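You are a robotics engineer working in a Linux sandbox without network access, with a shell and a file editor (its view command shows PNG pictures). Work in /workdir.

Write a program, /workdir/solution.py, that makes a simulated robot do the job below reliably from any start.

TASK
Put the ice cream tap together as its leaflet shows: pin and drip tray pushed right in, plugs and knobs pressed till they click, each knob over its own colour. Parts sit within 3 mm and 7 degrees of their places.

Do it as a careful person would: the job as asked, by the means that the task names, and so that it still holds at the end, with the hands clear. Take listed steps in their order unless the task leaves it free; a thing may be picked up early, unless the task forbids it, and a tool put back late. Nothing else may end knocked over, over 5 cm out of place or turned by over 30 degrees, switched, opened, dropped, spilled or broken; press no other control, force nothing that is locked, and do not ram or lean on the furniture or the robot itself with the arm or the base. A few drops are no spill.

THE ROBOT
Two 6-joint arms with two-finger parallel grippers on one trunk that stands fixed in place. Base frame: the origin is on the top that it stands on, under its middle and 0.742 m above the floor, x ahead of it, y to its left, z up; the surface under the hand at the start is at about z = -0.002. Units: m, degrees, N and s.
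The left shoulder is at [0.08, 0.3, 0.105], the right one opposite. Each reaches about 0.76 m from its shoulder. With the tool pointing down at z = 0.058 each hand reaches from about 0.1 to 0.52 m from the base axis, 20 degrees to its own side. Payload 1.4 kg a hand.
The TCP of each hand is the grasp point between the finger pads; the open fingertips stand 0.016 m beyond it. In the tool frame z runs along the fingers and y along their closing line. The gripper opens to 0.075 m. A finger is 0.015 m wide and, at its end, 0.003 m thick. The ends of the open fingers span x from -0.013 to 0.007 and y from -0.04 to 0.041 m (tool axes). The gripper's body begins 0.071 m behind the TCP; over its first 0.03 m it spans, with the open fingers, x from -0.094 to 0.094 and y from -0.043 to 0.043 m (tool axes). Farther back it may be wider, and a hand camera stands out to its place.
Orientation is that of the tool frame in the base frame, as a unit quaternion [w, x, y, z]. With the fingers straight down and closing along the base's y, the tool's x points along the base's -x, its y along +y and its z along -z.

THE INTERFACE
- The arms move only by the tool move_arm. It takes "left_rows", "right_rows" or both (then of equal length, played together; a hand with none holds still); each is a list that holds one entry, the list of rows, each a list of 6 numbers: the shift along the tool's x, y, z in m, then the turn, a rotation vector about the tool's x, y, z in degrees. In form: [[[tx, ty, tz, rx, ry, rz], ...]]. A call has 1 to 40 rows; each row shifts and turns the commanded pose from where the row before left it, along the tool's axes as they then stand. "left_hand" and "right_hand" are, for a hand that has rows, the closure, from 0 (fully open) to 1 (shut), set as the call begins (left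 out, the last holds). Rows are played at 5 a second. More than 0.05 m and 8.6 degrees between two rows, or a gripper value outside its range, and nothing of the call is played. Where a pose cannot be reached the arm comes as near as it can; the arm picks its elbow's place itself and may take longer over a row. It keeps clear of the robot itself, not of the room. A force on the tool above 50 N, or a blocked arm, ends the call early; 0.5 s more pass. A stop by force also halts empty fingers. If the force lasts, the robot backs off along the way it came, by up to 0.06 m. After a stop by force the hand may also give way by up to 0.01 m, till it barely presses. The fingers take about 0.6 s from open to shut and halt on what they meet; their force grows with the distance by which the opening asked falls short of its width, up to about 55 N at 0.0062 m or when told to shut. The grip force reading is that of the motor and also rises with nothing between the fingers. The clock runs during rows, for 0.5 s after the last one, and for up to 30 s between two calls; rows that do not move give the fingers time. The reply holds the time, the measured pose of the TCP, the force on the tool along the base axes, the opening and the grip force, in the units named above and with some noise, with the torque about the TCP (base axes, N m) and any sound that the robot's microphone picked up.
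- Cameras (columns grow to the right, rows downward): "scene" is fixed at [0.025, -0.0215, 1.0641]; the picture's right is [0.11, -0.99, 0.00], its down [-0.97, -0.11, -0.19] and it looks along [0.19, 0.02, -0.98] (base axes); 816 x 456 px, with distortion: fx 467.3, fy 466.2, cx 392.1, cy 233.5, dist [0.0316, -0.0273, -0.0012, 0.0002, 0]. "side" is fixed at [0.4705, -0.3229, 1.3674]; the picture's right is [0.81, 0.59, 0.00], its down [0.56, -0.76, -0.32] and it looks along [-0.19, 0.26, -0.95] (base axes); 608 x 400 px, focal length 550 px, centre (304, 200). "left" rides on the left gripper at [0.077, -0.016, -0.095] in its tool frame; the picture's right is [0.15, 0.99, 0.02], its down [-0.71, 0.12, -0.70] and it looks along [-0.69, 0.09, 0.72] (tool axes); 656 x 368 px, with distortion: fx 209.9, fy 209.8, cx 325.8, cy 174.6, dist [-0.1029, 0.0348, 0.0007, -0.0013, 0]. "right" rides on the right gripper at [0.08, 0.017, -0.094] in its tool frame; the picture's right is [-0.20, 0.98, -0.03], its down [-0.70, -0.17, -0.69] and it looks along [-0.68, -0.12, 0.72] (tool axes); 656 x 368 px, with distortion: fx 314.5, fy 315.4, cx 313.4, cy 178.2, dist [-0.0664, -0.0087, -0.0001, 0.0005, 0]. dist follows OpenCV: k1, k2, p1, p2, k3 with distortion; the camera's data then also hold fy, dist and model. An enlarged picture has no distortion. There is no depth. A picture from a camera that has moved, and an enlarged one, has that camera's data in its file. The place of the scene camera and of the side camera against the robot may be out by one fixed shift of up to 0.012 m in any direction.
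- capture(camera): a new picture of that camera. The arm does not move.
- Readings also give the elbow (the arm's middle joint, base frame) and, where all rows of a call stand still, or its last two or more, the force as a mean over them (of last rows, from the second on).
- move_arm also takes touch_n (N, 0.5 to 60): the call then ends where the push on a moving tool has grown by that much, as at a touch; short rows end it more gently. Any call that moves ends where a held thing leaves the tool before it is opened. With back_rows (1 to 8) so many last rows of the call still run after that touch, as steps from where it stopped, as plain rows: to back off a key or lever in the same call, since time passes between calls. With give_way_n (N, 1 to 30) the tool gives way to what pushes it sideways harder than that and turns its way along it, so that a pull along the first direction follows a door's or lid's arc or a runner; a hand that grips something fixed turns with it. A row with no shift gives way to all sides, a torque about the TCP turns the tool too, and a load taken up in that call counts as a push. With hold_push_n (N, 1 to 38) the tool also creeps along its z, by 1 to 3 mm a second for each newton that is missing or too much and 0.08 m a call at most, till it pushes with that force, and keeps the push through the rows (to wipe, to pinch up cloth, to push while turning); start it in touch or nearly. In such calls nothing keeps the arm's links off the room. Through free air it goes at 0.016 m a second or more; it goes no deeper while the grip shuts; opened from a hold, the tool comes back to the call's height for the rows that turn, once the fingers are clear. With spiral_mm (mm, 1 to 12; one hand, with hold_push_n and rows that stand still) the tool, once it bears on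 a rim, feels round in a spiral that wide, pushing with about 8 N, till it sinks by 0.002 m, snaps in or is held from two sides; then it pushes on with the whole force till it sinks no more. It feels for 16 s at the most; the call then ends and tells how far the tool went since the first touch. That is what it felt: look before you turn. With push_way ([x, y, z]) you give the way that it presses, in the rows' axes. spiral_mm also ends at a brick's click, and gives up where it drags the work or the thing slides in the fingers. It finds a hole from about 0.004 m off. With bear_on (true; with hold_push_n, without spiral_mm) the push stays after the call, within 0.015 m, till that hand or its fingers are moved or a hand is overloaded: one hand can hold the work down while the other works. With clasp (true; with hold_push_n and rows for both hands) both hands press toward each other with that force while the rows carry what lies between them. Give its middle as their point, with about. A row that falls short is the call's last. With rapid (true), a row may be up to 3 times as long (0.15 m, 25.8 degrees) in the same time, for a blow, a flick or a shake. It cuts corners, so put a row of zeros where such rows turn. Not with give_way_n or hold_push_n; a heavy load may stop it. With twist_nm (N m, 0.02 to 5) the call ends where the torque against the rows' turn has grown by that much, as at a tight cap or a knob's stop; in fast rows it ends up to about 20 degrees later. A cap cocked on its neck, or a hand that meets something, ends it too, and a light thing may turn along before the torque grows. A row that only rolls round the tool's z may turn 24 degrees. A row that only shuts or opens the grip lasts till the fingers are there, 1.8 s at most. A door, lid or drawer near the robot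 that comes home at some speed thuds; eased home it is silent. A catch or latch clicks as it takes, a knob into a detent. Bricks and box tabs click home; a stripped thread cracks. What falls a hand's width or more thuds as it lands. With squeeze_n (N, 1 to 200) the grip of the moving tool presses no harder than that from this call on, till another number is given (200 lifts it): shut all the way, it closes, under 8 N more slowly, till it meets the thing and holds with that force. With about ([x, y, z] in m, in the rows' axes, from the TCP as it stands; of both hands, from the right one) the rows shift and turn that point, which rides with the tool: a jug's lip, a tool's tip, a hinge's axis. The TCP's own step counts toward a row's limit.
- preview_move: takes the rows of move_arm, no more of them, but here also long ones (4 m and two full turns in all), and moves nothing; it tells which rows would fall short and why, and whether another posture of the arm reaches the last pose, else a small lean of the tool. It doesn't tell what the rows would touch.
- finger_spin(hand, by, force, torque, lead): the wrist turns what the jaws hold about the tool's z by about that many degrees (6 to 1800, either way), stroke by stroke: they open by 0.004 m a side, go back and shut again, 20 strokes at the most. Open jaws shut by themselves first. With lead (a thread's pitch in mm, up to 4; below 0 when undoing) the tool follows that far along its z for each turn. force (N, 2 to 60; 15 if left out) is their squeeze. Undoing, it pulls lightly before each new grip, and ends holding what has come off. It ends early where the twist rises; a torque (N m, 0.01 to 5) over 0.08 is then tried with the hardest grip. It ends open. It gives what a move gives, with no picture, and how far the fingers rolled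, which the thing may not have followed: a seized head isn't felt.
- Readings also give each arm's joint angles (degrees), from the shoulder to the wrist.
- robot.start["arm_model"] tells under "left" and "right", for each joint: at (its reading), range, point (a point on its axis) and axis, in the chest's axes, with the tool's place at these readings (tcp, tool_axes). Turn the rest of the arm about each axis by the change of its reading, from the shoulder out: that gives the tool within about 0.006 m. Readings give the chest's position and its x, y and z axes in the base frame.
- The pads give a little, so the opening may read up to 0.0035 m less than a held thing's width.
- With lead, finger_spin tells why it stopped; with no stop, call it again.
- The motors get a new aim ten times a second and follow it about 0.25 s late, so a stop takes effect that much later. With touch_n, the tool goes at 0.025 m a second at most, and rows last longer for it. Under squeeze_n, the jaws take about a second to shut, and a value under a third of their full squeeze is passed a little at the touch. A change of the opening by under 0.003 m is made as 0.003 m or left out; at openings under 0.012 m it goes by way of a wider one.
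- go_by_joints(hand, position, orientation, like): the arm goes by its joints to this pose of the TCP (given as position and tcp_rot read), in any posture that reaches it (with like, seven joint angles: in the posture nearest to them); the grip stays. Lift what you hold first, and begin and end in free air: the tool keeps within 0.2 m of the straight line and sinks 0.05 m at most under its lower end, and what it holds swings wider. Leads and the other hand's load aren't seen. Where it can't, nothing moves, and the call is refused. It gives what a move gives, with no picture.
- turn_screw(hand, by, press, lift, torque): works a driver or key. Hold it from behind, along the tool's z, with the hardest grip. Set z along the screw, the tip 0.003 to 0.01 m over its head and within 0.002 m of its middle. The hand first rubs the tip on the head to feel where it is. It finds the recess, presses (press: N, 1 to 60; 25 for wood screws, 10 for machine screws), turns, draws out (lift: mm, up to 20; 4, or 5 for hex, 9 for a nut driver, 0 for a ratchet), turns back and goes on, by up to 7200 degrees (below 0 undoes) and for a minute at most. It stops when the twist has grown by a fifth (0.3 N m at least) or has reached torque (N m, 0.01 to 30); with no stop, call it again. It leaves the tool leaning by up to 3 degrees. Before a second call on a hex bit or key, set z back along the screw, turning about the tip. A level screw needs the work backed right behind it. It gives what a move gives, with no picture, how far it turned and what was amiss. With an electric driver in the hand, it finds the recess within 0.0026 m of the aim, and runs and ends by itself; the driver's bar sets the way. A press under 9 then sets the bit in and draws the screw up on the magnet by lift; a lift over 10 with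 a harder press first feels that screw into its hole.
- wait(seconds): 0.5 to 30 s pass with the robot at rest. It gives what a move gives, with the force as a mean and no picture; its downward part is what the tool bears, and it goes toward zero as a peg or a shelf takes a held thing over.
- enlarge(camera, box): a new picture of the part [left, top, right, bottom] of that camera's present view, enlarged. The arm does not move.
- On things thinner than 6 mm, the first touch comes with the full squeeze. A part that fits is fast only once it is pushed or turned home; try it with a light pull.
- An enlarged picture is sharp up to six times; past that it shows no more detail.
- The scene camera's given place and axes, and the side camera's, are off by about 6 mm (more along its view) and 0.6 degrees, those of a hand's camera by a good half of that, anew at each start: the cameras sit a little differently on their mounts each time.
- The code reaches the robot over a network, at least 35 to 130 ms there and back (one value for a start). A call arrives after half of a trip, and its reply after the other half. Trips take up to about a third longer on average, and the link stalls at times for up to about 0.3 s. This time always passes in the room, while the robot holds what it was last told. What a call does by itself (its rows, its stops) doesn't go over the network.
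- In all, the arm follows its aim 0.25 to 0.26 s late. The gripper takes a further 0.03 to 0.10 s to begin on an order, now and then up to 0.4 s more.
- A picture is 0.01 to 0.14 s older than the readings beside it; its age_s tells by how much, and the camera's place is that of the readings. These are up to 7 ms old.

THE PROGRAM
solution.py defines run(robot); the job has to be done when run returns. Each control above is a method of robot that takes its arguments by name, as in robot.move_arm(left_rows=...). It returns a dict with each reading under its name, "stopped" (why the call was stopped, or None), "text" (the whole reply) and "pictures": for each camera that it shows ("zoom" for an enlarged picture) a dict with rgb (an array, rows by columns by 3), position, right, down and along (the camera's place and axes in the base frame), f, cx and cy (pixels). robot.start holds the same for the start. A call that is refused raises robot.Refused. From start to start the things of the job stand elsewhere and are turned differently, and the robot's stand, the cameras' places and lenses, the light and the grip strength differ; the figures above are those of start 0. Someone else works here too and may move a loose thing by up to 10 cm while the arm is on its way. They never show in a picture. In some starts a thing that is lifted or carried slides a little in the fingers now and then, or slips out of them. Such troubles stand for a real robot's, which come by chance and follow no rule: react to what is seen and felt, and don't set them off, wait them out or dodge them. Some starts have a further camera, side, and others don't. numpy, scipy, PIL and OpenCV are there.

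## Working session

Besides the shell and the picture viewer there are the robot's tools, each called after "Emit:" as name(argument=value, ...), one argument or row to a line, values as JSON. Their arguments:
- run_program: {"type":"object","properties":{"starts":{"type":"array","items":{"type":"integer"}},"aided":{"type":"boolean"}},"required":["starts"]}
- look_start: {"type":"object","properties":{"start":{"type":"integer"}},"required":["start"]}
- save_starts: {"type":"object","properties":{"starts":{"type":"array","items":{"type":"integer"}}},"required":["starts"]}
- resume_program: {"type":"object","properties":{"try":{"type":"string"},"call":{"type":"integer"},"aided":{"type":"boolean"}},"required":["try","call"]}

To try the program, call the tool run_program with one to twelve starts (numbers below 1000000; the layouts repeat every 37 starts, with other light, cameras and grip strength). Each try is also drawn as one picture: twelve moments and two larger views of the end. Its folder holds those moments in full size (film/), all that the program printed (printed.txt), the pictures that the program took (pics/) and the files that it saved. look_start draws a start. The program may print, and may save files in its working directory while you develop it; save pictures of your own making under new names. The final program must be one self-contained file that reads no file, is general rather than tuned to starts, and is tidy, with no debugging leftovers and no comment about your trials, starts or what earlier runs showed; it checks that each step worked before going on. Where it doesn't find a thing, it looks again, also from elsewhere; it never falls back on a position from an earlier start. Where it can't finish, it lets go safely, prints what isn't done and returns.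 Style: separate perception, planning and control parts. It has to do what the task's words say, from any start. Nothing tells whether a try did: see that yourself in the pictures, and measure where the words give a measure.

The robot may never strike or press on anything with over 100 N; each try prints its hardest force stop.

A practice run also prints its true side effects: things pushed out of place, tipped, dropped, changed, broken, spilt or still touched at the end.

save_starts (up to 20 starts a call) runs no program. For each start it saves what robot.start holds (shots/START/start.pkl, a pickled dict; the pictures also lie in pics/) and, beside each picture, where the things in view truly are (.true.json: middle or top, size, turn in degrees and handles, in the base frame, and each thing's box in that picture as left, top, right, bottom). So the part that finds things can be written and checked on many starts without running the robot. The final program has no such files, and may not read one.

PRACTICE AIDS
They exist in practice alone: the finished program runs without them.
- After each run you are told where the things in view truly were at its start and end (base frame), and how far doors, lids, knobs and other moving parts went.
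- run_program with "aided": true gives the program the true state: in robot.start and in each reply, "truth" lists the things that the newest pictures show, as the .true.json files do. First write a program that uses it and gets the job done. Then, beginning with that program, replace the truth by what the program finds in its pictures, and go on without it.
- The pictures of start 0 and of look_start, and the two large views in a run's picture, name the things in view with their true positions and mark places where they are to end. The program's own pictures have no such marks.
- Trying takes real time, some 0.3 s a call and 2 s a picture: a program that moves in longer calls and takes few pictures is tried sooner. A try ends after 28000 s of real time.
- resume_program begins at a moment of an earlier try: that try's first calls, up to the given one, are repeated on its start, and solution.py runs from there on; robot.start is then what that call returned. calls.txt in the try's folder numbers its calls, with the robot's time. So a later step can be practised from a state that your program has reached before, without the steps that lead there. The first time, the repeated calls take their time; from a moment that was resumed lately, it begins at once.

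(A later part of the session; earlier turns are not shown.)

```bash
cd /workdir && cat src/a_geometry.py src/b_shapes.py src/c_models.py
```

```text
import copy
import functools
import itertools
import math

import cv2
import numpy as np
from scipy import ndimage
from scipy.optimize import linear_sum_assignment
from scipy.sparse.csgraph import dijkstra
from scipy.spatial import cKDTree
from scipy.spatial.transform import Rotation

# ======================================================================================
# Geometry and kinematics
# ======================================================================================

MM = 1e-3
DEG = math.pi / 180
EX, EY, EZ = np.eye(3)
HANDS = ('left', 'right')


def unit(v):
    v = np.asarray(v, float)
    return v / (np.linalg.norm(v, axis=-1, keepdims=True) + 1e-12)


def norm(v):
    return float(np.linalg.norm(v))


def wrap(angle):
    return (angle + math.pi) % (2 * math.pi) - math.pi


def angle_between(a, b):
    return math.atan2(norm(np.cross(a, b)), float(np.dot(a, b)))


def rot(vector):
    """The rotation matrix of a rotation vector."""
    return cv2.Rodrigues(np.asarray(vector, float).reshape(3, 1))[0]


def rotvec(matrix):
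    return Rotation.from_matrix(matrix).as_rotvec()


def rot_about(axis, angles):
    """Rotation matrices about the coordinate axis 0, 1 or 2, for an array of angles."""
    angles = np.asarray(angles, float)
    i, j = (axis + 1) % 3, (axis + 2) % 3
    out = np.zeros(angles.shape + (3, 3))
    out[..., axis, axis] = 1
    out[..., i, i] = out[..., j, j] = np.cos(angles)
    out[..., j, i] = np.sin(angles)
    out[..., i, j] = -out[..., j, i]
    return out


def rot_between(a, b):
    """The smallest rotation that takes direction a to direction b."""
    return rot(unit(np.cross(a, b)) * angle_between(a, b))


def pose(rotation=None, position=(0, 0, 0)):
    rotation = np.eye(3) if rotation is None else np.asarray(rotation, float)
    position = np.asarray(position, float)
    out = np.zeros(np.broadcast_shapes(rotation.shape[:-2], position.shape[:-1]) + (4, 4))
    out[..., :3, :3] = rotation
    out[..., :3, 3] = position
    out[..., 3, 3] = 1
    return out


def shift(vector):
    return pose(None, vector)


def inverse(frame):
    turned = np.swapaxes(frame[..., :3, :3], -1, -2)
    return pose(turned, -(turned @ frame[..., :3, 3:])[..., 0])


def apply(frame, points):
    return np.asarray(points, float) @ frame[:3, :3].T + frame[:3, 3]


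def apply_each(frames, points):
    return points @ np.swapaxes(frames[..., :3, :3], -1, -2) + frames[..., None, :3, 3]


def spin(angles):
    return pose(rot_about(2, angles))


def corners(low, high):
    return np.array(list(itertools.product(*zip(low, high))), float)


def small_motion(twist):
    """The pose of a shift (first three numbers) and a turn (last three)."""
    return pose(rot(twist[3:6]), twist[:3])


def twist_between(a, b):
    """The shift and turn from pose a to pose b, along the axes of a."""
    step = inverse(a) @ b
    return np.concatenate([step[:3, 3], rotvec(step[:3, :3])])


def blend(a, b, share):
    return a @ small_motion(twist_between(a, b) * share)


def turned_about(frame, rotation, point):
    return pose(rotation, point - rotation @ point) @ frame


def heading(direction):
    return math.atan2(direction[1], direction[0])


def level(angle):
    return np.array([math.cos(angle), math.sin(angle), 0.0])


def tool_axes(facing, lean):
    """Tool axes with a level closing line. The hand camera looks along `facing`; the fingers
    lean that way from straight down by `lean`."""
    return rot_about(2, facing) @ rot_about(1, math.pi - np.asarray(lean, float))


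class Kinematics:
    """One arm in closed form. Zero angles: upper arm up, forearm and fingers ahead."""

    def __init__(self, model, chest):
        used = [0, 1, 3, 4, 5, 6]
        zero = np.array([0, 0, 90, 0, 90, 0.0])
        points = np.array(model['point'], float)[used] + chest
        axes = unit(np.array(model['axis'], float)[used])
        tcp = np.array(model['tcp'], float) + chest
        for j, change in enumerate((zero - np.array(model['at'])[used]) * DEG):
            turn = rot(axes[j] * change)
            points[j + 1:] = (points[j + 1:] - points[j]) @ turn.T + points[j]
            axes[j + 1:] = axes[j + 1:] @ turn.T
            tcp = turn @ (tcp - points[j]) + points[j]
        signs = np.sign(axes[range(6), [2, 1, 1, 1, 2, 0]])
        ends = (np.array(model['range'], float)[used] - zero[:, None]) * signs[:, None] * DEG
        self.low, self.high = ends.min(1), ends.max(1)
        self.base = np.array([points[0, 0], points[0, 1], points[1, 2]])
        self.shoulder = points[1, 0] - points[0, 0]
        self.upper = points[2, 2] - points[1, 2]
        self.fore = (points[3] - points[2]) * [1, 0, 1]
        self.wrist = points[4, 0] - points[3, 0]
        self.grip = np.array([points[5, 2] - tcp[2], 0, tcp[0] - points[4, 0]])

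    def chain(self, q):
        """Tool poses, and a point on each joint's axis with that axis, for joint angles (..., 6)."""
        q = np.asarray(q, float)
        r1 = rot_about(2, q[..., 0])
        r2 = r1 @ rot_about(1, q[..., 1])
        r3 = r2 @ rot_about(1, q[..., 2])
        r4 = r3 @ rot_about(1, q[..., 3])
        r5 = r4 @ rot_about(2, q[..., 4])
        tool = r5 @ rot_about(0, q[..., 5]) @ rot_about(1, math.pi / 2)
        p2 = self.base + r1[..., 0] * self.shoulder
        p3 = p2 + r2[..., 2] * self.upper
        p4 = p3 + r3 @ self.fore
        p5 = p4 + r4[..., 0] * self.wrist
        points = np.stack([np.broadcast_to(self.base, p2.shape), p2, p3, p4, p5, p5], -2)
        axes = np.stack([r1[..., 2], r1[..., 1], r1[..., 1], r1[..., 1], r4[..., 2], r5[..., 0]], -2)
        return pose(tool, p5 + tool @ self.grip), points, axes

    def forward(self, q):
        return self.chain(q)[0]

    def jacobian(self, q):
        tool, points, axes = self.chain(q)
        return np.vstack([np.cross(axes, tool[:3, 3] - points).T, axes.T])

    def solve(self, tools, offsets=0.0):
        """Joint angles, less `offsets`, for tool poses (..., 4, 4), and the angle left to the nearest
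        limit (below zero where the pose is out of reach)."""
        axes = tools[..., :3, :3]
        centre = tools[..., :3, 3] - axes @ self.grip - self.base
        q1 = np.arctan2(centre[..., 1], centre[..., 0])
        local = rot_about(2, -q1) @ axes
        q5 = np.arcsin(np.clip(local[..., 1, 2], -1, 1))
        pitch = np.arctan2(-local[..., 2, 2], local[..., 0, 2])
        rest = rot_about(2, -q5) @ rot_about(1, -pitch) @ local
        q6 = np.arctan2(rest[..., 2, 1], rest[..., 1, 1])
        out = np.hypot(centre[..., 0], centre[..., 1]) - self.shoulder - self.wrist * np.cos(pitch)
        up = centre[..., 2] + self.wrist * np.sin(pitch)
        fore, span = norm(self.fore), np.hypot(out, up) + 1e-9
        cosine = (span ** 2 - self.upper ** 2 - fore ** 2) / (2 * self.upper * fore)
        bend = np.arccos(np.clip(cosine, -1, 1))
        q2 = np.arctan2(out, up) - np.arctan2(fore * np.sin(bend), self.upper + fore * np.cos(bend))
        q3 = bend - math.atan2(self.fore[0], self.fore[2])
        q = np.stack([q1, q2, q3, wrap(pitch - q2 - q3), q5, q6], -1) - offsets
        room = np.minimum(q - self.low, self.high - q).min(-1)
        return q, np.minimum(room, 0.5 * (bend - 22 * DEG) - 3 * np.maximum(cosine - 1, 0))
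from a_geometry import *

# ======================================================================================
# Shapes. They are drawn in millimetres. `edges` gives points on the edges that an eye may
# see, the edges' directions, the way out of the shape there, and a code for each point.
# ======================================================================================

HIDDEN, OUTLINE, CREASE = 0, 1, 2


def spaced(start, end, step):
    count = max(1, round(abs(end - start) / step))
    return start + (end - start) * (np.arange(count) + 0.5) / count


def ring(angles):
    return np.stack([np.cos(angles), np.sin(angles), 0 * angles], -1)


def join_edges(pieces):
    rows = [[np.broadcast_to(v, p[0].shape) for v in p[:3]] + [np.broadcast_to(p[3], len(p[0]))]
            for p in pieces]
    return [np.concatenate(column) for column in zip(*rows)]


def skin_of(shapes):
    """Points on all edges of these shapes."""
    return np.concatenate([shape.edges(np.array([900.0, 700, 30]), 5)[0] for shape in shapes])


class Shape:
    """A solid shape also has `entry`, which tells how far along each ray it begins."""
    colour, solid = None, True


class Convex(Shape):
    """What lies behind a set of planes."""

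    def __init__(self, normals, offsets, colour):
        self.normals, self.offsets, self.colour = np.array(normals, float), np.array(offsets, float), colour

    def entry(self, eye, rays):
        slope = rays @ self.normals.T
        slope = np.where(np.abs(slope) < 1e-9, 1e-9, slope)
        reach = (self.offsets - self.normals @ eye) / slope
        first = np.where(slope < 0, reach, -np.inf).max(1)
        last = np.where(slope > 0, reach, np.inf).min(1)
        return np.where((first < last) & (last > 0), first, np.inf)


class Box(Convex):
    def __init__(self, low, high, colour, rounding=0.0, creases=True):
        self.low, self.high = np.array(low, float), np.array(high, float)
        self.rounding, self.creases = rounding, creases
        inset = 0.3 * rounding + 0.05
        super().__init__(np.vstack([-np.eye(3), np.eye(3)]), np.r_[-self.low, self.high] - inset, colour)

    def edges(self, eye, step):
        pieces, axes = [], np.eye(3)
        low, high = self.low + self.rounding, self.high - self.rounding
        for k, side_a, side_b in itertools.product(range(3), (-1, 1), (-1, 1)):
            a, b = side_a * axes[(k + 1) % 3], side_b * axes[(k + 2) % 3]
            core = np.where(a + b > 0, high, low) * (1 - axes[k])
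            to_a, to_b = (eye - core) @ a - self.rounding, (eye - core) @ b - self.rounding
            if to_a * to_b < 0:
                out, code = unit(a * abs(to_b) + b * abs(to_a)), OUTLINE
            else:
                out, code = unit(a + b), CREASE if to_a > 0 and self.creases else HIDDEN
            along = spaced(low[k], high[k], step)[:, None] * axes[k]
            pieces.append((core + self.rounding * out + along, axes[k], out, code))
        return join_edges(pieces)


class Prism(Convex):
    """The body between two polygons whose corners match and whose sides are parallel."""

    def __init__(self, first, second, colour, ends=(True, True)):
        self.corners, self.ends = np.array([first, second], float), ends
        a, b = self.corners
        normals = unit(np.vstack([np.cross(np.roll(a, -1, 0) - a, b - a)]
                                 + [np.cross(c[1] - c[0], c[2] - c[1]) for c in self.corners]))
        anchors = np.vstack([a, a[0], b[0]])
        normals *= np.sign(((anchors - self.corners.mean((0, 1))) * normals).sum(1))[:, None]
        super().__init__(normals, (anchors * normals).sum(1) - 0.05, colour)

    def edges(self, eye, step):
        (a, b), count = self.corners, self.corners.shape[1]
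        facing = self.normals @ eye > self.offsets
        lines = [(a[i], b[i], (i - 1) % count, i) for i in range(count)]
        lines += [(c[i], c[(i + 1) % count], i, count + k)
                  for k, c in enumerate(self.corners) if self.ends[k] for i in range(count)]
        return join_edges([(p + spaced(0, 1, step / norm(q - p))[:, None] * (q - p), unit(q - p),
                            unit(self.normals[i] + self.normals[j]), OUTLINE if facing[i] != facing[j] else HIDDEN)
                           for p, q, i, j in lines])


class Round(Shape):
    """A body of revolution about z, from its profile of (height, radius), bottom to top."""

    def __init__(self, profile, colour, creases=False):
        self.profile, self.colour, self.creases = np.array(profile, float), colour, creases

    def edges(self, eye, step):
        outline = np.vstack([[self.profile[0, 0], 0], self.profile, [self.profile[-1, 0], 0]])
        runs = unit(np.diff(outline, axis=0))
        pieces = []
        for i, (z, radius) in enumerate(self.profile):
            radial = ring(spaced(0, 2 * math.pi, step / max(radius, 1)))
            points = radial * radius + z * EZ
            below, above = (radial * run[0] - run[1] * EZ for run in runs[i:i + 2])
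            seen = ((below * (eye - points)).sum(1) > 0) * 1 + ((above * (eye - points)).sum(1) > 0)
            convex = runs[i, 1] * runs[i + 1, 0] - runs[i, 0] * runs[i + 1, 1] > 0
            code = np.where(convex & (seen == 1), OUTLINE,
                            np.where(convex & (seen == 2) & self.creases, CREASE, HIDDEN))
            pieces.append((points, np.cross(EZ, radial), unit(below + above), code))
        for (z0, r0), (z1, r1), run in zip(self.profile, self.profile[1:], runs[1:]):
            if z1 - z0 < 1.6:
                continue
            cosine = (r0 + run[1] / run[0] * (eye[2] - z0)) / (math.hypot(eye[0], eye[1]) + 1e-9)
            share = spaced(0, 1, step / (z1 - z0))[:, None]
            for side in (-1, 1):
                radial = level(heading(eye) + side * math.acos(np.clip(cosine, -1, 1)))
                points = radial * (r0 + share * (r1 - r0)) + EZ * (z0 + share * (z1 - z0))
                pieces.append((points, radial * run[1] + run[0] * EZ, radial * run[0] - run[1] * EZ,
                               OUTLINE if abs(cosine) < 1 else HIDDEN))
        return join_edges(pieces)

    def entry(self, eye, rays):
        low, high = self.profile[:-1], self.profile[1:]
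        solid = high[:, 0] - low[:, 0] > 0.3
        (z0, r0), (z1, r1) = (low[solid] + [0.05, -0.1]).T, (high[solid] - [0.05, 0.1]).T
        flare = (r1 - r0) / (z1 - z0)
        drop = np.where(np.abs(rays[:, 2:]) < 1e-9, 1e-9, rays[:, 2:])
        at_eye = r0 + flare * (eye[2] - z0)
        a = (rays[:, :2] ** 2).sum(1, keepdims=True) - (flare * drop) ** 2 + 1e-12
        b = (rays[:, :2] @ eye[:2])[:, None] - at_eye * flare * drop
        c = eye[:2] @ eye[:2] - at_eye ** 2
        square = b * b - a * c
        found = []
        for side, cap in ((-1, z0), (1, z1)):
            wall = (-b + side * np.sqrt(np.maximum(square, 0))) / a
            height = eye[2] + wall * drop
            found.append(np.where((square > 0) & (height > z0) & (height < z1) & (wall > 0), wall, np.inf))
            end = (cap - eye[2]) / drop
            found.append(np.where((a * end ** 2 + 2 * b * end + c < 0) & (end > 0), end, np.inf))
        return np.min(found, axis=(0, 2))


class Mouth(Shape):
    """The rim of a hole, with or without a chamfer."""
    solid = False

    def __init__(self, centre, axis, radius, colour, chamfer=0.0, depth=0.0):
        self.centre, self.axis = np.array(centre, float), np.array(axis, float)
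        self.radius, self.colour, self.chamfer, self.depth = radius, colour, chamfer, depth

    def edges(self, eye, step):
        across = np.roll(self.axis, 1)
        radial = ring(spaced(0, 2 * math.pi, 0.6 * step / self.radius)) @ [across, np.cross(self.axis, across), self.axis]
        inner = self.centre + radial * self.radius - self.axis * self.depth
        lip = self.centre + radial * (self.radius + self.chamfer)
        open_view = ((self.axis * self.chamfer - radial * self.depth) * (eye - lip)).sum(1) >= 0
        code = OUTLINE if unit(eye - self.centre) @ self.axis > 0.25 else HIDDEN
        return join_edges([(np.where(open_view[:, None], inner, lip), np.cross(self.axis, radial), radial, code)])


class Patch(Shape):
    """A printed rectangle, from its middle and its two half sides."""
    solid = False

    def __init__(self, centre, half_a, half_b, colour):
        self.centre, self.halves, self.colour = np.array(centre, float), np.array([half_a, half_b], float), colour

    def edges(self, eye, step):
        code = OUTLINE if unit(eye - self.centre) @ unit(np.cross(*self.halves)) > 0.2 else HIDDEN
        return join_edges([(self.centre + side * out + spaced(-1, 1, step / norm(along))[:, None] * along,
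                            unit(along), unit(side * out), code)
                           for along, out in (self.halves, self.halves[::-1]) for side in (-1, 1)])
from b_shapes import *

# ======================================================================================
# The tap, its parts and the gripper, in millimetres at their usual size.
# The tap's frame: origin on the table under the middle bore, x to the back, y to the left.
# ======================================================================================

TOP, FRONT, PLATE = 114.6, -60.0, 3.0
ROWS = (55.0, 0.0, -55.0)
PLUG_X, HINGE_X, HINGE_Z = 40.0, -33.0, 9.8
LUG_INNER, LUG_OUTER, SHOULDER = 10.75, 19.65, 54.6
HOLES = np.array([(0, y, 13.25) for y in ROWS] + [(PLUG_X, y, 8.25) for y in ROWS[::2]])
BASE = corners((-95, -100, 0), (60, 100, PLATE))
FLAVOURS = ('vanilla', 'berry', 'cocoa')


def label(y, colour):
    return Patch((FRONT - 0.2, y, TOP - 24.3), (0, 0, 15), (0, 25, 0), colour)


def tap_shapes(flavours=(None,) * 3):
    shapes = [Box((FRONT, -90, TOP - 62.3), (58, 90, TOP), None, 3.4, creases=False)]
    shapes += [Mouth((x, y, TOP), EZ, radius, 'black', 1.55, 1.7) for x, y, radius in HOLES]
    for y, flavour in zip(ROWS, flavours):
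        shapes.append(label(y, flavour))
        for right, left in ((y - LUG_OUTER, y - LUG_INNER), (y + LUG_INNER, y + LUG_OUTER)):
            shapes.append(Box((-46, right, TOP - 0.25), (-20, left, TOP + 20.8), None, 0.8))
            shapes.append(Mouth((HINGE_X, right, TOP + HINGE_Z), -EY, 5, None))
    return shapes


def finger_shapes(side):
    """One finger; y counts from its pad. Each cut is z, the greatest and least x, the inner and outer y."""
    cuts = [(16, 7, -5.9, 0.02, 2.74), (12, 7.1, -9.55, 0.07, 3.38), (-12.15, 7.29, -29.2, 0.74, 7.74),
            (-42, 8.27, -61.6, 3.73, 19.5)]
    faces = [[(a, side * near, z), (a, side * far, z), (b, side * far, z), (b, side * near, z)]
             for z, a, b, near, far in cuts]
    return [Prism(faces[k], faces[k + 1], 'black', (k == 0, False)) for k in range(3)]


def octagon(radius, z):
    return ring((np.arange(8) + 0.5) * math.pi / 4) * radius + EZ * z


def rounded_rectangle(half_x, half_y, radius, z):
    angles = np.array([quarter * 90 + k for quarter in range(4) for k in (0, 45, 90)]) * DEG
    centres = np.repeat([[1, 1, 0], [-1, 1, 0], [-1, -1, 0], [1, -1, 0]], 3, 0) * [half_x - radius, half_y - radius, 0]
    return centres + ring(angles) * radius + EZ * z


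FINGERS = {side: finger_shapes(side) for side in (-1, 1)}
PALM = [Box((-100, -72, -95), (10, 72, -42), None)]


class Kind:
    """A kind of part. `middle` is the height of its bulk; `fold` is how often it looks the same in one
    turn about its z; `rests` are the turns (degrees about x, then y) in which it can lie on the table;
    `grips` are the points at which to pinch it, and `width` is its width there."""

    def __init__(self, name, shapes, middle, fold, rests, grips, width):
        self.name, self.shapes, self.fold = name, shapes, fold
        self.grips, self.width = np.array(grips, float), width
        self.colour = next((shape.colour for shape in shapes if shape.colour not in (None, 'shade')), None)
        self.skin = skin_of(shapes)
        outlines = np.concatenate([shape.edges(900 * level(k * math.pi / 3), 4)[0] for shape in shapes for k in range(3)])
        self.cover = outlines[np.unique(np.floor(outlines / 11), axis=0, return_index=True)[1]]
        self.middle = middle * EZ
        self.radius = float(np.linalg.norm(self.skin - self.middle, axis=1).max())
        self.rests = [rot_about(1, y * DEG) @ rot_about(0, x * DEG) for x, y in rests]
        self.turns = spin(np.arange(fold) * 2 * math.pi / fold)

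    def resting(self, rest, place, yaw, scale):
        """Its pose when it lies with its middle over a place on the table."""
        turn = rot_about(2, yaw) @ self.rests[rest]
        lift = -((self.skin - self.middle) @ self.rests[rest][2]).min()
        return pose(turn, place + (EZ * lift - turn @ self.middle) * scale * MM)

    def yaws(self, rest, step):
        """The turns on the table in which it looks different."""
        upright = abs(self.rests[rest][2, 2]) > 0.9
        return spaced(0, 2 * math.pi / (self.fold if upright else 1), step)


ROUND = 24
VALVE = Kind('valve', [Round([(0, 11.5), (1.5, 13), (57.7, 13), (57.7, 6), (68.6, 6), (68.6, 13), (84.2, 13),
                              (86, 11.2)], 'blue')], 43, ROUND, [(0, 0), (0, 90)], [(0, 0, 76)], 26)
PLUG = Kind('plug', [Round([(0, 6.7), (1.2, 7.9), (23.7, 7.9), (23.7, 10.8), (37.1, 10.8), (39, 8.9)], 'orange')],
            21, ROUND, [(0, 83), (0, 0), (0, 180)], [(0, 0, 31)], 21.6)
KNOBS = {flavour: Kind(flavour + ' knob', [Round([(0, 12.1), (0.4, 12.5), (30, 12.5), (34, 8.5)], flavour, True),
                                           Mouth((0, 0, 0), -EZ, 5.7, None)],
                       17, ROUND, [(0, 90), (0, 0), (0, 180)], [(0, 0, 17)], 25)
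         for flavour in FLAVOURS}
LEVER = Kind('lever', [Box((-12, -10, 0), (12, 10, 20), None, 1), Box((11, -5.7, 6.4), (26.5, 5.7, 13), None, 1),
                       Round([(20, 6), (SHOULDER, 6), (SHOULDER, 4.3), (62.5, 4.4), (64, 3.2)], None, True),
                       Mouth((0, 10, 10), EY, 3.35, 'shade'), Mouth((0, -10, 10), -EY, 3.35, 'shade', 1.6, 1.6)],
             12, 1, [(0, 0), (90, 0), (-90, 0), (0, -90)], [(0, 0, 42)], 12)
PIN = Kind('pin', [Round([(0, 1.6), (6, 3), (149.5, 3)], None), Prism(octagon(9.9, 149.5), octagon(9.9, 174), 'black')],
           162, 8, [(0, 87.5)], [(0, 0, 162)], 18.3)
TRAY = Kind('drip tray', [Prism(rounded_rectangle(34, 80, 5, 0), rounded_rectangle(34, 80, 5, 20), 'black')],
            10, 2, [(0, 0)], [(-33, y, 13) for y in (-25, 0, 25)], 2)
STOCK = {TRAY: 1, VALVE: 3, PLUG: 2, **dict.fromkeys(KNOBS.values(), 1), PIN: 1, LEVER: 3}


class Seat:
    """A part's place in the tap, and the way into it. Counted back from home, the part first meets the
    tap at `entry`, stays in by itself from `caught` on, and is let go at `release`. `lead` is its end
    that goes in first; `tail` is where it is pushed."""

    def __init__(self, kind, place, way, entry, caught, release, lead, tail, axes=None, clicks=False):
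        self.kind, self.place, self.way, self.axes, self.clicks = kind, np.array(place, float), way, axes, clicks
        self.entry, self.caught, self.release = entry, caught, release
        self.lead, self.tail = np.array(lead, float), np.array(tail, float)
        self.part, self.done = None, False


def leaflet_steps(flavours):
    """The seats, step by step as the leaflet shows them."""
    return [[Seat(VALVE, (0, y, TOP - 52), -EZ, 52, 40, 0, (0, 0, 0), (0, 0, 86)) for y in ROWS],
            [Seat(PLUG, (PLUG_X, y, TOP - 23.7), -EZ, 23.7, 17, 9, (0, 0, 0), (0, 0, 39), clicks=True)
             for y in ROWS[::2]],
            [Seat(LEVER, (HINGE_X, y, TOP), EX, 25, 2.5, 0, (20, 0, 10), (-12, 0, 12)) for y in ROWS],
            [Seat(PIN, (HINGE_X, ROWS[2] - LUG_OUTER + 149.5, TOP + HINGE_Z), EY, 149.5, 100, 25, (0, 0, 0), (0, 0, 174),
                  rot_about(0, math.pi / 2))],
            [Seat(KNOBS[flavour], (HINGE_X, y, TOP + SHOULDER), -EZ, 64 - SHOULDER, 6, 0, (0, 0, 0), (0, 0, 34), clicks=True)
             for y, flavour in zip(ROWS, flavours)],
            [Seat(TRAY, (-36, 0, PLATE), EX, 56, 56, 50, (34, 0, 10), (-34, 0, 14))]]
```

```bash
cd /workdir && cat src/d_fit.py src/e_calibration.py
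```

```text
from b_shapes import *

# ======================================================================================
# Perception: pictures, colours, and fitting shapes to the edges in pictures
# ======================================================================================

# For each colour: its hue and the leeway of that (degrees), its least and greatest strength.
TINTS = {'blue': (236, 20, 0.35, 9), 'orange': (63, 10, 0.7, 9), 'berry': (5, 14, 0.32, 1.0),
         'vanilla': (76, 12, 0.2, 0.55), 'cocoa': (40, 14, 0.22, 0.72)}


def tint_of(rgb):
    """Two numbers for a colour that do not depend on its brightness: red to green, yellow to blue."""
    logs = np.log(np.maximum(rgb, 0) + 8.0)
    return np.stack([logs[..., 0] - logs[..., 1], (logs[..., 0] + logs[..., 1]) / 2 - logs[..., 2]], -1)


def ramp(value, start, end):
    return np.clip((value - start) / (end - start), 0, 1)


def likeness(rgb, colour):
    """From 0 to 1: how much these colours look like the named one."""
    hue, leeway, least, most = TINTS[colour]
    tint = tint_of(rgb)
    strength = np.linalg.norm(tint, axis=-1)
    off = np.abs(wrap(np.arctan2(tint[..., 1], tint[..., 0]) - hue * DEG)) / DEG
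    return ramp(off, 1.8 * leeway, leeway) * ramp(strength, 0.45 * least, least) * ramp(strength, 1.25 * most, most)


def sample(image, pixels):
    flat = np.asarray(pixels, np.float32).reshape(-1, 2)
    padded = np.resize(flat, (math.ceil(max(len(flat), 1) / 512), 512, 2))
    values = cv2.remap(image, padded, None, cv2.INTER_LINEAR, borderMode=cv2.BORDER_REPLICATE)
    return values.reshape((-1,) + image.shape[2:])[:len(flat)].reshape(np.shape(pixels)[:-1] + image.shape[2:])


class Node:
    """Something rigid whose pose is sought. The columns of `spread` are the twists, along its own
    axes, by which the pose may be off (one standard deviation each)."""

    def __init__(self, frame, spread=None, shapes=(), scale=1.0, scale_spread=0.0, parent=None, traced=True):
        self.start, self.start_scale = frame, scale
        self.shapes, self.parent, self.traced = shapes, parent, traced
        spread = np.zeros((6, 0)) if spread is None or not len(spread) else np.asarray(spread, float)
        spread = np.diag(spread)[:, spread > 0] if spread.ndim == 1 else spread
        self.spread = np.vstack([spread, np.zeros(spread.shape[1])])
        if scale_spread:
            self.spread = np.column_stack([self.spread, np.eye(7)[6] * scale_spread])
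        self.state = np.zeros(self.spread.shape[1])
        self.covariance = self.spread @ self.spread.T
        self.support, self.points = 0.0, 0

    @property
    def local(self):
        return self.start @ small_motion(self.spread @ self.state)

    @property
    def frame(self):
        return self.local if self.parent is None else self.parent.frame @ self.local

    @property
    def scale(self):
        return self.start_scale * (1 + self.spread[6] @ self.state)

    def lineage(self):
        return [self] + (self.parent.lineage() if self.parent else [])

    def pull(self, points, gradients, own):
        """How readings with these gradients at these points change with the state."""
        frame = self.frame
        offsets, gradients = (points - frame[:3, 3]) @ frame[:3, :3], gradients @ frame[:3, :3]
        growth = (offsets * gradients).sum(1, keepdims=True) * own
        return np.hstack([gradients, np.cross(offsets, gradients), growth]) @ self.spread


class View:
    """A picture without distortion, with the colour cast taken out."""

    def __init__(self, picture, white, camera):
        self.rgb = np.asarray(picture['rgb'], np.float32) / np.asarray(white, np.float32)
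        self.focal, self.centre = float(picture['f']), np.array([picture['cx'], picture['cy']]) - 0.5
        self.size = np.array(self.rgb.shape[1::-1])
        self.camera, self.gripper = camera, []

    def project(self, points):
        local = apply(inverse(self.camera.frame), points)
        return local[..., :2] / np.maximum(local[..., 2:], 1e-3) * self.focal + self.centre

    def rays(self, pixels):
        flat = (np.asarray(pixels, float) - self.centre) / self.focal
        return unit(np.concatenate([flat, np.ones(flat.shape[:-1] + (1,))], -1)) @ self.camera.frame[:3, :3].T

    def on_level(self, pixels, height):
        eye, rays = self.camera.frame[:3, 3], self.rays(pixels)
        return eye + rays * (height - eye[2]) / np.minimum(rays[..., 2:], -1e-3)

    def shows(self, pixels, border=3):
        return ((pixels > border) & (pixels < self.size - 1 - border)).all(-1)


@functools.lru_cache(maxsize=64)
def ball_around(shapes):
    points = skin_of(shapes)
    centre = (points.min(0) + points.max(0)) / 2
    return centre, np.linalg.norm(points - centre, axis=1).max() + 4


def first_hit(nodes, eye, rays):
    """The multiple of each ray at which it first meets a shape."""
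    nearest = np.full(len(rays), np.inf)
    for node in nodes:
        back, size = inverse(node.frame), node.scale * MM
        own_eye, own_rays = apply(back, eye) / size, rays @ back[:3, :3].T / size
        centre, radius = ball_around(tuple(node.shapes))
        near = np.flatnonzero((np.cross(unit(own_rays), centre - own_eye) ** 2).sum(1) < radius ** 2)
        if len(near):
            own_rays = own_rays[near]
            nearest[near] = np.min([nearest[near]] + [s.entry(own_eye, own_rays) for s in node.shapes if s.solid], 0)
    return nearest


class Trace:
    """The edges of one node as one view should show them, and the steps of colour found near them."""

    def __init__(self, view, node, nodes, reach, spacing=7):
        self.view, self.node = view, node
        frame, size, eye = node.frame, node.scale * MM, view.camera.frame[:3, 3]
        own_eye = apply(inverse(frame), eye) / size
        self.step = float(np.clip(spacing * norm(own_eye) / view.focal, 1.0, 4.0))
        self.own_eye = own_eye
        self.solid = np.array([isinstance(shape, (Round, Prism)) and shape.colour is not None for shape in node.shapes])
        found = [shape.edges(own_eye, self.step) for shape in node.shapes]
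        owner = np.concatenate([np.full(len(edges[0]), i) for i, edges in enumerate(found)])
        points, along, out, code = (np.concatenate(column) for column in zip(*found))
        world = apply(frame, points * size)
        keep = np.flatnonzero((code != HIDDEN) & view.shows(view.project(world), 4))
        rays = world[keep] - eye
        sunk = np.array([6.0 if isinstance(shape, Mouth) else 1.0 for shape in node.shapes])[owner[keep]]
        keep = keep[first_hit(nodes + view.gripper, eye, rays) > 1 - sunk * MM / np.linalg.norm(rays, axis=1)]
        self.index, self.points, self.owner, self.code = keep, points[keep], owner[keep], code[keep]
        world = world[keep]
        self.pixels = view.project(world)
        self.tangent = unit(view.project(world + 1e-4 * along[keep] @ frame[:3, :3].T) - self.pixels)
        normal = self.tangent[:, ::-1] * [1, -1]
        outward = view.project(world + 1e-4 * out[keep] @ frame[:3, :3].T) - self.pixels
        self.normal = normal * np.where((normal * outward).sum(1) < 0, -1, 1)[:, None]
        beside = first_hit([node], eye, view.rays(self.pixels + 2.5 * self.normal))
        self.code = np.where(np.isfinite(beside) & self.solid[self.owner], CREASE, self.code)
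        self.per_metre = view.focal / np.maximum((world - eye) @ view.camera.frame[:3, 2], 0.02)
        self.fit = np.zeros(len(keep))
        if len(keep) and reach:
            self.search(int(np.clip(reach * np.median(self.per_metre), 4, 70)))

    def search(self, reach, kept=4):
        steps = np.arange(-reach - 4, reach + 5)
        line = self.pixels[:, None] + steps[:, None] * self.normal[:, None]
        colours = np.mean([sample(self.view.rgb, line + k * self.tangent[:, None]) for k in (-2, -1, 0, 1, 2)], 0)
        shade = colours[:, 4:-4].mean(2) + 30
        slope = np.linalg.norm(colours[:, 2:] - colours[:, :-2], axis=2)[:, 2:-2]
        before, middle, after = slope[:, :-2], slope[:, 1:-1], slope[:, 2:]
        inside = (colours[:, :-8] + colours[:, 1:-7] + colours[:, 2:-6]) / 3
        outside = (colours[:, 8:] + colours[:, 7:-1] + colours[:, 6:-2]) / 3
        contrast = middle / shade
        merit = ((middle >= before) & (middle > after)) * ramp(contrast, 0.02, 0.05) * contrast / (contrast + 0.06)
        merit *= self.view.shows(line[:, 4:-4], 2)
        for i in np.unique(self.owner):
            rows = (self.owner == i) & (self.code == OUTLINE)
            merit[rows] *= self.plausible(self.node.shapes[i].colour, inside[rows], outside[rows])
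        offset = steps[4:-4] + np.clip(0.5 * (after - before) / (2 * middle - before - after + 1e-6), -0.5, 0.5)
        best = np.argsort(-merit * np.exp(-0.5 * (offset / reach) ** 2), axis=1)[:, :kept]
        self.offsets, self.merits = np.take_along_axis(offset, best, 1), np.take_along_axis(merit, best, 1)

    @staticmethod
    def plausible(colour, inside, outside):
        if colour in TINTS:
            return ramp(likeness(inside, colour) - 0.8 * likeness(outside, colour), 0.1, 0.6)
        if colour == 'black':
            return ramp((inside.mean(-1) + 5) / (outside.mean(-1) + 5), 0.9, 0.55)
        if colour == 'shade':
            return 1.0 * (inside.mean(-1) < outside.mean(-1))
        return 1.0

    def measure(self, width):
        """Points, gradients, misses in pixels and weights, with steps trusted within `width` (m)."""
        camera = self.view.camera.frame
        world = apply(self.node.frame, self.points * self.node.scale * MM)
        pixels = self.view.project(world)
        misses = self.offsets - ((pixels - self.pixels) * self.normal).sum(1, keepdims=True)
        width = np.maximum(width * self.per_metre, 0.8)
        trust = self.merits / (1 + (misses / width[:, None]) ** 2 / 2) ** 2
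        best = trust.argmax(1)[:, None]
        miss, self.fit = np.take_along_axis(misses, best, 1)[:, 0], np.take_along_axis(trust, best, 1)[:, 0]
        depthwise = -((pixels - self.view.centre) * self.normal).sum(1) / self.view.focal
        gradients = np.column_stack([self.normal, depthwise]) @ camera[:3, :3].T * self.per_metre[:, None]
        return world, gradients, miss, self.fit * np.where(self.code == CREASE, 0.25, 1) / (2.5 * width) ** 2


def fit(views, nodes, reach, fine=0.25 * MM):
    """Moves nodes and cameras, each within its spread, till the shapes' edges lie on edges in the
    pictures. `reach` is how far off they may be at first. Sets each node's support (0 to 1)."""
    free = []
    for node in list(nodes) + [view.camera for view in views]:
        free += [n for n in node.lineage() if len(n.state) and n not in free]
    ends = np.cumsum([0] + [len(n.state) for n in free])
    span = {node: slice(a, b) for node, a, b in zip(free, ends, ends[1:])}
    width, traces, normal = max(reach / 2, fine), [], np.eye(ends[-1])
    for _ in range(2 + max(0, round(math.log(width / fine, 2.5)))):
        traces = [Trace(view, node, nodes, 3 * width) for view in views for node in nodes if node.traced]
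        traces = [trace for trace in traces if len(trace.points)]
        for share in (1.0, 1.0, 0.7, 0.5):
            normal, target = np.eye(ends[-1]), -np.concatenate([n.state for n in free] + [[]])
            for trace in traces:
                world, gradients, miss, weight = trace.measure(max(width * share, fine))
                rows = np.zeros((len(miss), ends[-1]))
                for sign, chain in ((1, trace.node.lineage()), (-1, trace.view.camera.lineage())):
                    for node in chain:
                        if node in span:
                            rows[:, span[node]] += sign * node.pull(world, gradients, node is trace.node and sign > 0)
                normal += (rows.T * weight) @ rows
                target += (rows.T * weight) @ miss
            change = np.linalg.solve(normal, target)
            for node in free:
                node.state = node.state + change[span[node]]
        width = max(width / 2.5, fine)
    covariance = np.linalg.inv(normal)
    for node in free:
        node.covariance = node.spread @ covariance[span[node], span[node]] @ node.spread.T
    for node in nodes:
        fits = np.concatenate([t.fit[t.code == OUTLINE] for t in traces if t.node is node] + [[]])
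        node.points, node.support = len(fits), float(fits.sum() / (len(fits) + 3))
    return traces


class Matcher:
    """Slides the edges of a node over a coarse copy of a picture, to find it from far off."""

    def __init__(self, view, point, radius, extent, grain):
        self.view, eye = view, view.camera.frame
        self.depth = max((point - eye[:3, 3]) @ eye[:3, 2], 0.03)
        self.step = max(grain * view.focal / self.depth, 0.7)
        self.reach = int(radius * view.focal / self.depth / self.step) + 1
        self.half = self.reach + int(min(extent * view.focal / self.depth, view.size.max()) / self.step) + 2
        self.middle = view.project(point)
        grid = np.moveaxis(np.mgrid[-self.half:self.half + 1, -self.half:self.half + 1], 0, -1)[..., ::-1]
        pixels = self.middle + self.step * grid
        self.rgb = sample(cv2.GaussianBlur(view.rgb, (0, 0), 0.5 * self.step), pixels)
        self.inside, self.maps = view.shows(pixels, 1), {}

    def responses(self, colour):
        """For sixteen outward directions, how much each pixel looks like such an edge of this colour."""
        if colour not in self.maps:
            image = likeness(self.rgb, colour) if colour in TINTS else -np.log(self.rgb.mean(2) + 25)
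            slope = -np.dstack([cv2.Sobel(image.astype(np.float32), -1, 1 - k, k) for k in (0, 1)]) / 8
            size = np.linalg.norm(slope, axis=2) + 1e-9
            signed = colour in TINTS or colour in ('black', 'shade')
            strength = self.inside * size ** 2 / (size ** 2 + (0.08 if signed else 0.025) ** 2)
            cosines = np.moveaxis(slope / size[..., None] @ ring(np.arange(16) * math.pi / 8)[:, :2].T, -1, 0)
            maps = (np.maximum(cosines, 0) if signed else cosines) ** 8 * strength
            self.maps[colour] = [cv2.GaussianBlur(cv2.dilate(m.astype(np.float32), np.ones((2, 2))), (3, 3), 0.7)
                                 for m in maps]
        return self.maps[colour]

    def best(self, traced, nodes):
        """The best score (0 to 1) of the traced nodes, and the shift that gives it."""
        total, count = np.zeros((2 * self.reach + 1,) * 2, np.float32), 3.0
        for node in traced:
            trace = Trace(self.view, node, nodes, 0, spacing=2.5 * self.step)
            cells = np.round((trace.pixels - self.middle) / self.step + 0.5).astype(int) + self.half - self.reach
            bins = np.round(np.arctan2(trace.normal[:, 1], trace.normal[:, 0]) * 8 / math.pi).astype(int) % 16
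            for (u, v), k, owner, code in zip(cells, bins, trace.owner, trace.code):
                if min(u, v) >= 0 and max(u, v) <= 2 * (self.half - self.reach):
                    colour, weight = (node.shapes[owner].colour, 1.0) if code == OUTLINE else (None, 0.5)
                    total += weight * self.responses(colour)[k][v:v + len(total), u:u + len(total)]
                    count += weight
        v, u = np.unravel_index(total.argmax(), total.shape)
        move = np.array([u - self.reach, v - self.reach, 0]) * self.step * self.depth / self.view.focal
        return float(total[v, u] / count), self.view.camera.frame[:3, :3] @ move
from c_models import *
from d_fit import *

# ======================================================================================
# Perception: where the hands and their cameras truly are, learnt from pictures of the tap
# ======================================================================================


def camera_pose(picture):
    u, _, v = np.linalg.svd(np.array([picture['right'], picture['down'], picture['along']], float).T)
    return pose(u @ v, picture['position'])


class Arm:
    """What an arm reads, and how its true pose differs from that."""

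    # The errors: joint offsets, joint play that fades as the arm moves on, sag under the arm's own
    # weight, the twist of the arm's foot, and the twist of the camera on its bracket.
    OFFSET, PLAY, SAG, FOOT, BRACKET = (slice(k, k + 6) for k in range(0, 30, 6))
    SPREAD = np.concatenate([np.array([1.5, 1.5, 1.5, 3, 3, 4]) * DEG, np.array([1, 1, 1, 2, 2, 2]) * 0.08 * DEG,
                             np.array([0.01, 0.2, 0.2, 0.6, 0.6, 0.6]) * DEG,
                             [3 * MM] * 3, [0.7 * DEG] * 3, [4 * MM] * 3, [0.4 * DEG] * 3])
    LINK_WEIGHTS = np.array([0, 10, 9, 4.5, 4, 7])

    def __init__(self, hand, start):
        self.hand, self.lens = hand, start['pictures'][hand]
        self.mirror = np.ones(6) if hand == 'left' else np.array([-1.0, 1, 1, 1, -1, -1])
        self.kinematics = Kinematics(start['arm_model'][hand], np.array(start['chest position']))
        self.errors, self.white, self.held = np.zeros(len(self.SPREAD)), np.ones(3), None
        self.note(start)
        self.bracket = inverse(self.read) @ camera_pose(self.lens)

    def note(self, reply):
        w, x, y, z = reply[self.hand + '_tcp_rot']
        self.read = pose(Rotation.from_quat([x, y, z, w]).as_matrix(), reply[self.hand + '_position'])
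        self.q = self.kinematics.solve(self.read)[0]
        self.width = reply[self.hand + '_width']
        self.force = np.array(reply.get(self.hand + '_mean force', reply[self.hand + '_force']))

    def bend(self, q, errors):
        """True joint angles less the read ones."""
        tool, points, axes = self.kinematics.chain(q)
        centres = (points + np.concatenate([points[..., 1:, :], tool[..., None, :3, 3]], -2)) / 2
        moments = np.flip(np.cumsum(np.flip(centres * self.LINK_WEIGHTS[:, None], -2), -2), -2)
        levers = moments - points * np.cumsum(self.LINK_WEIGHTS[::-1])[::-1, None]
        torques = levers[..., 0] * axes[..., 1] - levers[..., 1] * axes[..., 0]
        return errors[self.OFFSET] + errors[self.PLAY] + errors[self.SAG] * torques

    def foot(self, errors):
        return shift(self.kinematics.base) @ small_motion(errors[self.FOOT]) @ shift(-self.kinematics.base)

    def tool_at(self, q, errors=None):
        errors = self.errors if errors is None else errors
        return self.foot(errors) @ self.kinematics.forward(q + self.bend(q, errors))

    def mount(self, errors=None):
        return self.bracket @ small_motion((self.errors if errors is None else errors)[self.BRACKET])

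    def joints_for(self, tools, rounds=2):
        """The joint readings at which the tool truly has these poses, and the room left to a limit."""
        tools = inverse(self.foot(self.errors)) @ tools
        q, room = self.kinematics.solve(tools, self.bend(np.array([0, 0.3, 0, 1, 0, 0]), self.errors))
        for _ in range(rounds):
            q, room = self.kinematics.solve(tools, self.bend(q, self.errors))
        return q, room

    @property
    def tool(self):
        return self.tool_at(self.q)


class Calibration:
    """One estimate, with its covariance, of the tap's place, turn and size and of both arms' errors."""

    NOISE = np.diag([0.15 * MM] * 3 + [0.04 * DEG] * 3) ** 2

    def __init__(self, arms):
        count = len(Arm.SPREAD)
        self.span = {arm: slice(5 + i * count, 5 + (i + 1) * count) for i, arm in enumerate(arms)}
        self.state = np.concatenate([[0, 0, 0, 0, 1.0]] + [arm.errors for arm in arms])
        self.covariance = np.diag(np.concatenate([[1, 1, 0.01, 3, 0.05]] + [Arm.SPREAD] * len(arms)) ** 2)
        for arm in arms:
            arm.errors = self.state[self.span[arm]]

    @property
    def tap(self):
        return pose(rot_about(2, self.state[3]), self.state[:3])

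    @property
    def scale(self):
        return float(self.state[4])

    def indices(self, arm, which):
        return np.arange(len(self.state))[self.span[arm]][which]

    def set_bracket(self, arm, camera):
        at = self.indices(arm, Arm.BRACKET)
        self.state[at] = twist_between(arm.bracket, camera.frame)
        self.covariance[np.ix_(at, at)] = camera.covariance[:6, :6] + 9 * self.NOISE

    def travelled(self, arm, angle):
        at, kept = self.indices(arm, Arm.PLAY), math.exp(-angle / 0.8)
        self.state[at] *= kept
        self.covariance[at] *= kept
        self.covariance[:, at] *= kept
        self.covariance[at, at] += (1 - kept ** 2) * Arm.SPREAD[Arm.PLAY] ** 2

    def loosen_tap(self, distance):
        self.covariance[[0, 1, 3], [0, 1, 3]] += np.array([distance, distance, distance / 0.1]) ** 2

    def miss(self, state, sighting):
        """The twist from where a camera was seen to be, against the tap, to where a state puts it."""
        arm, q, seen, _ = sighting
        errors = state[self.span[arm]]
        camera = inverse(pose(rot_about(2, state[3]), state[:3])) @ arm.tool_at(q, errors) @ arm.mount(errors)
        camera[:3, 3] /= state[4]
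        return twist_between(seen, camera)

    def absorb(self, sightings, rounds=2):
        """Takes in sightings: arm, joint readings, camera pose against a tap of usual size, its covariance."""
        state, prior = self.state.copy(), np.linalg.inv(self.covariance)
        normal = prior
        for turn in range(rounds):
            normal, target = prior.copy(), prior @ (self.state - state)
            for sighting in sightings:
                miss, slopes = self.miss(state, sighting), np.zeros((6, len(state)))
                for k in np.r_[:5, self.span[sighting[0]]]:
                    slopes[:, k] = (self.miss(state + 1e-6 * (np.arange(len(state)) == k), sighting) - miss) / 1e-6
                stale = norm(sighting[1] - sighting[0].q) > 3 * DEG
                weight = np.linalg.inv(sighting[3] + self.NOISE * (20 if stale else 1))
                if turn >= rounds / 2:
                    weight /= 1 + miss @ weight @ miss / 30
                normal += slopes.T @ weight @ slopes
                target -= slopes.T @ weight @ miss
            state += np.linalg.solve(normal, target)
        self.state[:], self.covariance = state, np.linalg.inv(normal)


class HandView(View):
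    """A picture from a hand's camera, with that hand's fingers where they then were."""

    def __init__(self, arm, picture):
        super().__init__(picture, arm.white, None)
        self.arm, self.width = arm, arm.width
        self.q = arm.kinematics.solve(camera_pose(picture) @ inverse(arm.bracket))[0]
        self.anchor()

    def anchor(self, play=0.0, frame=None):
        """Puts the camera where the arm's model has it, free to be off by about `play` (m)."""
        mount = self.arm.mount()
        self.camera = Node(self.arm.tool_at(self.q) @ mount if frame is None else frame, [play] * 3 + [5 * play] * 3)
        self.tool = Node(inverse(mount), shapes=PALM, parent=self.camera, traced=False)
        self.gripper = [self.tool] + [Node(shift(EY * side * self.width / 2), shapes=shapes, parent=self.tool,
                                           traced=False) for side, shapes in FINGERS.items()]

    def sighting(self, tap):
        seen = inverse(tap.frame) @ self.camera.frame
        seen[:3, 3] /= tap.scale
        return self.arm, self.q, seen, self.camera.covariance[:6, :6]


def colour_cast(views):
    """The colour that these views give to what is grey, which most of a room is."""
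    colours = np.concatenate([view.rgb[::6, ::6].reshape(-1, 3) for view in views])
    colours = colours[(colours.mean(1) > np.median(colours) * 0.7) & (colours.max(1) < 250)]
    return np.median(colours / colours.mean(1, keepdims=True), 0)


def find_bracket(arm, views):
    """The camera's pose on the tool, from the fingers as views with different backgrounds show them."""
    camera = Node(arm.bracket, Arm.SPREAD[Arm.BRACKET])
    plain = copy.copy(views[0])
    plain.camera, plain.rgb = camera, sum(view.rgb for view in views) / len(views)
    fingers = [Node(shift(EY * side * plain.width / 2), shapes=shapes) for side, shapes in FINGERS.items()]
    fit([plain], fingers, 10 * MM)
    return camera


def dark_discs(view, height):
    """Place and radius of the dark, round patches in a view, taken to lie at that height."""
    grey, found = view.rgb.mean(2), []
    bright = cv2.blur(cv2.dilate(grey, np.ones((61, 61))), (31, 31))
    for outline in cv2.findContours((grey < 0.42 * bright).astype(np.uint8), cv2.RETR_LIST, cv2.CHAIN_APPROX_NONE)[0]:
        if len(outline) >= 12:
            flat = (view.on_level(outline[:, 0], height)[:, :2] / MM).astype(np.float32)
            (x, y), radius = cv2.minEnclosingCircle(flat)
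            if 4 < radius < 20 and cv2.contourArea(flat) > 0.5 * math.pi * radius ** 2:
                found.append((x * MM + 1j * y * MM, radius * MM))
    return np.array([f[0] for f in found], complex), np.array([f[1] for f in found])


def spot_tap(view, table, scale):
    """The tap's rough pose from the pattern of its five holes in one view, or None."""
    height = table + TOP * scale * MM
    places, radii = dark_discs(view, height)
    holes, best = (HOLES[:, 0] + 1j * HOLES[:, 1]) * scale * MM, None
    for (i, j), (a, b) in itertools.product(itertools.permutations(range(len(places)), 2), ((0, 2), (0, 4), (2, 3))):
        turn = (places[j] - places[i]) / (holes[b] - holes[a])
        if not 0.75 < abs(turn) < 1.3:
            continue
        origin = places[i] - turn * holes[a]
        misses = np.hypot(np.abs((origin + turn * holes)[:, None] - places),
                          1.5 * (HOLES[:, 2:] * scale * MM * abs(turn) - radii)).min(1) / (6 * MM)
        score = np.minimum(misses, 1.5).sum()
        if (misses < 1).sum() >= 4 and (best is None or score < best[0]):
            best = score, origin, turn
    if best is None:
        return None
    _, origin, turn = best
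    eye = view.camera.frame[:3, 3]
    top = eye + (np.array([origin.real, origin.imag, height]) - eye) / abs(turn)
    return pose(rot_about(2, np.angle(turn)), top - EZ * TOP * scale * MM)
```

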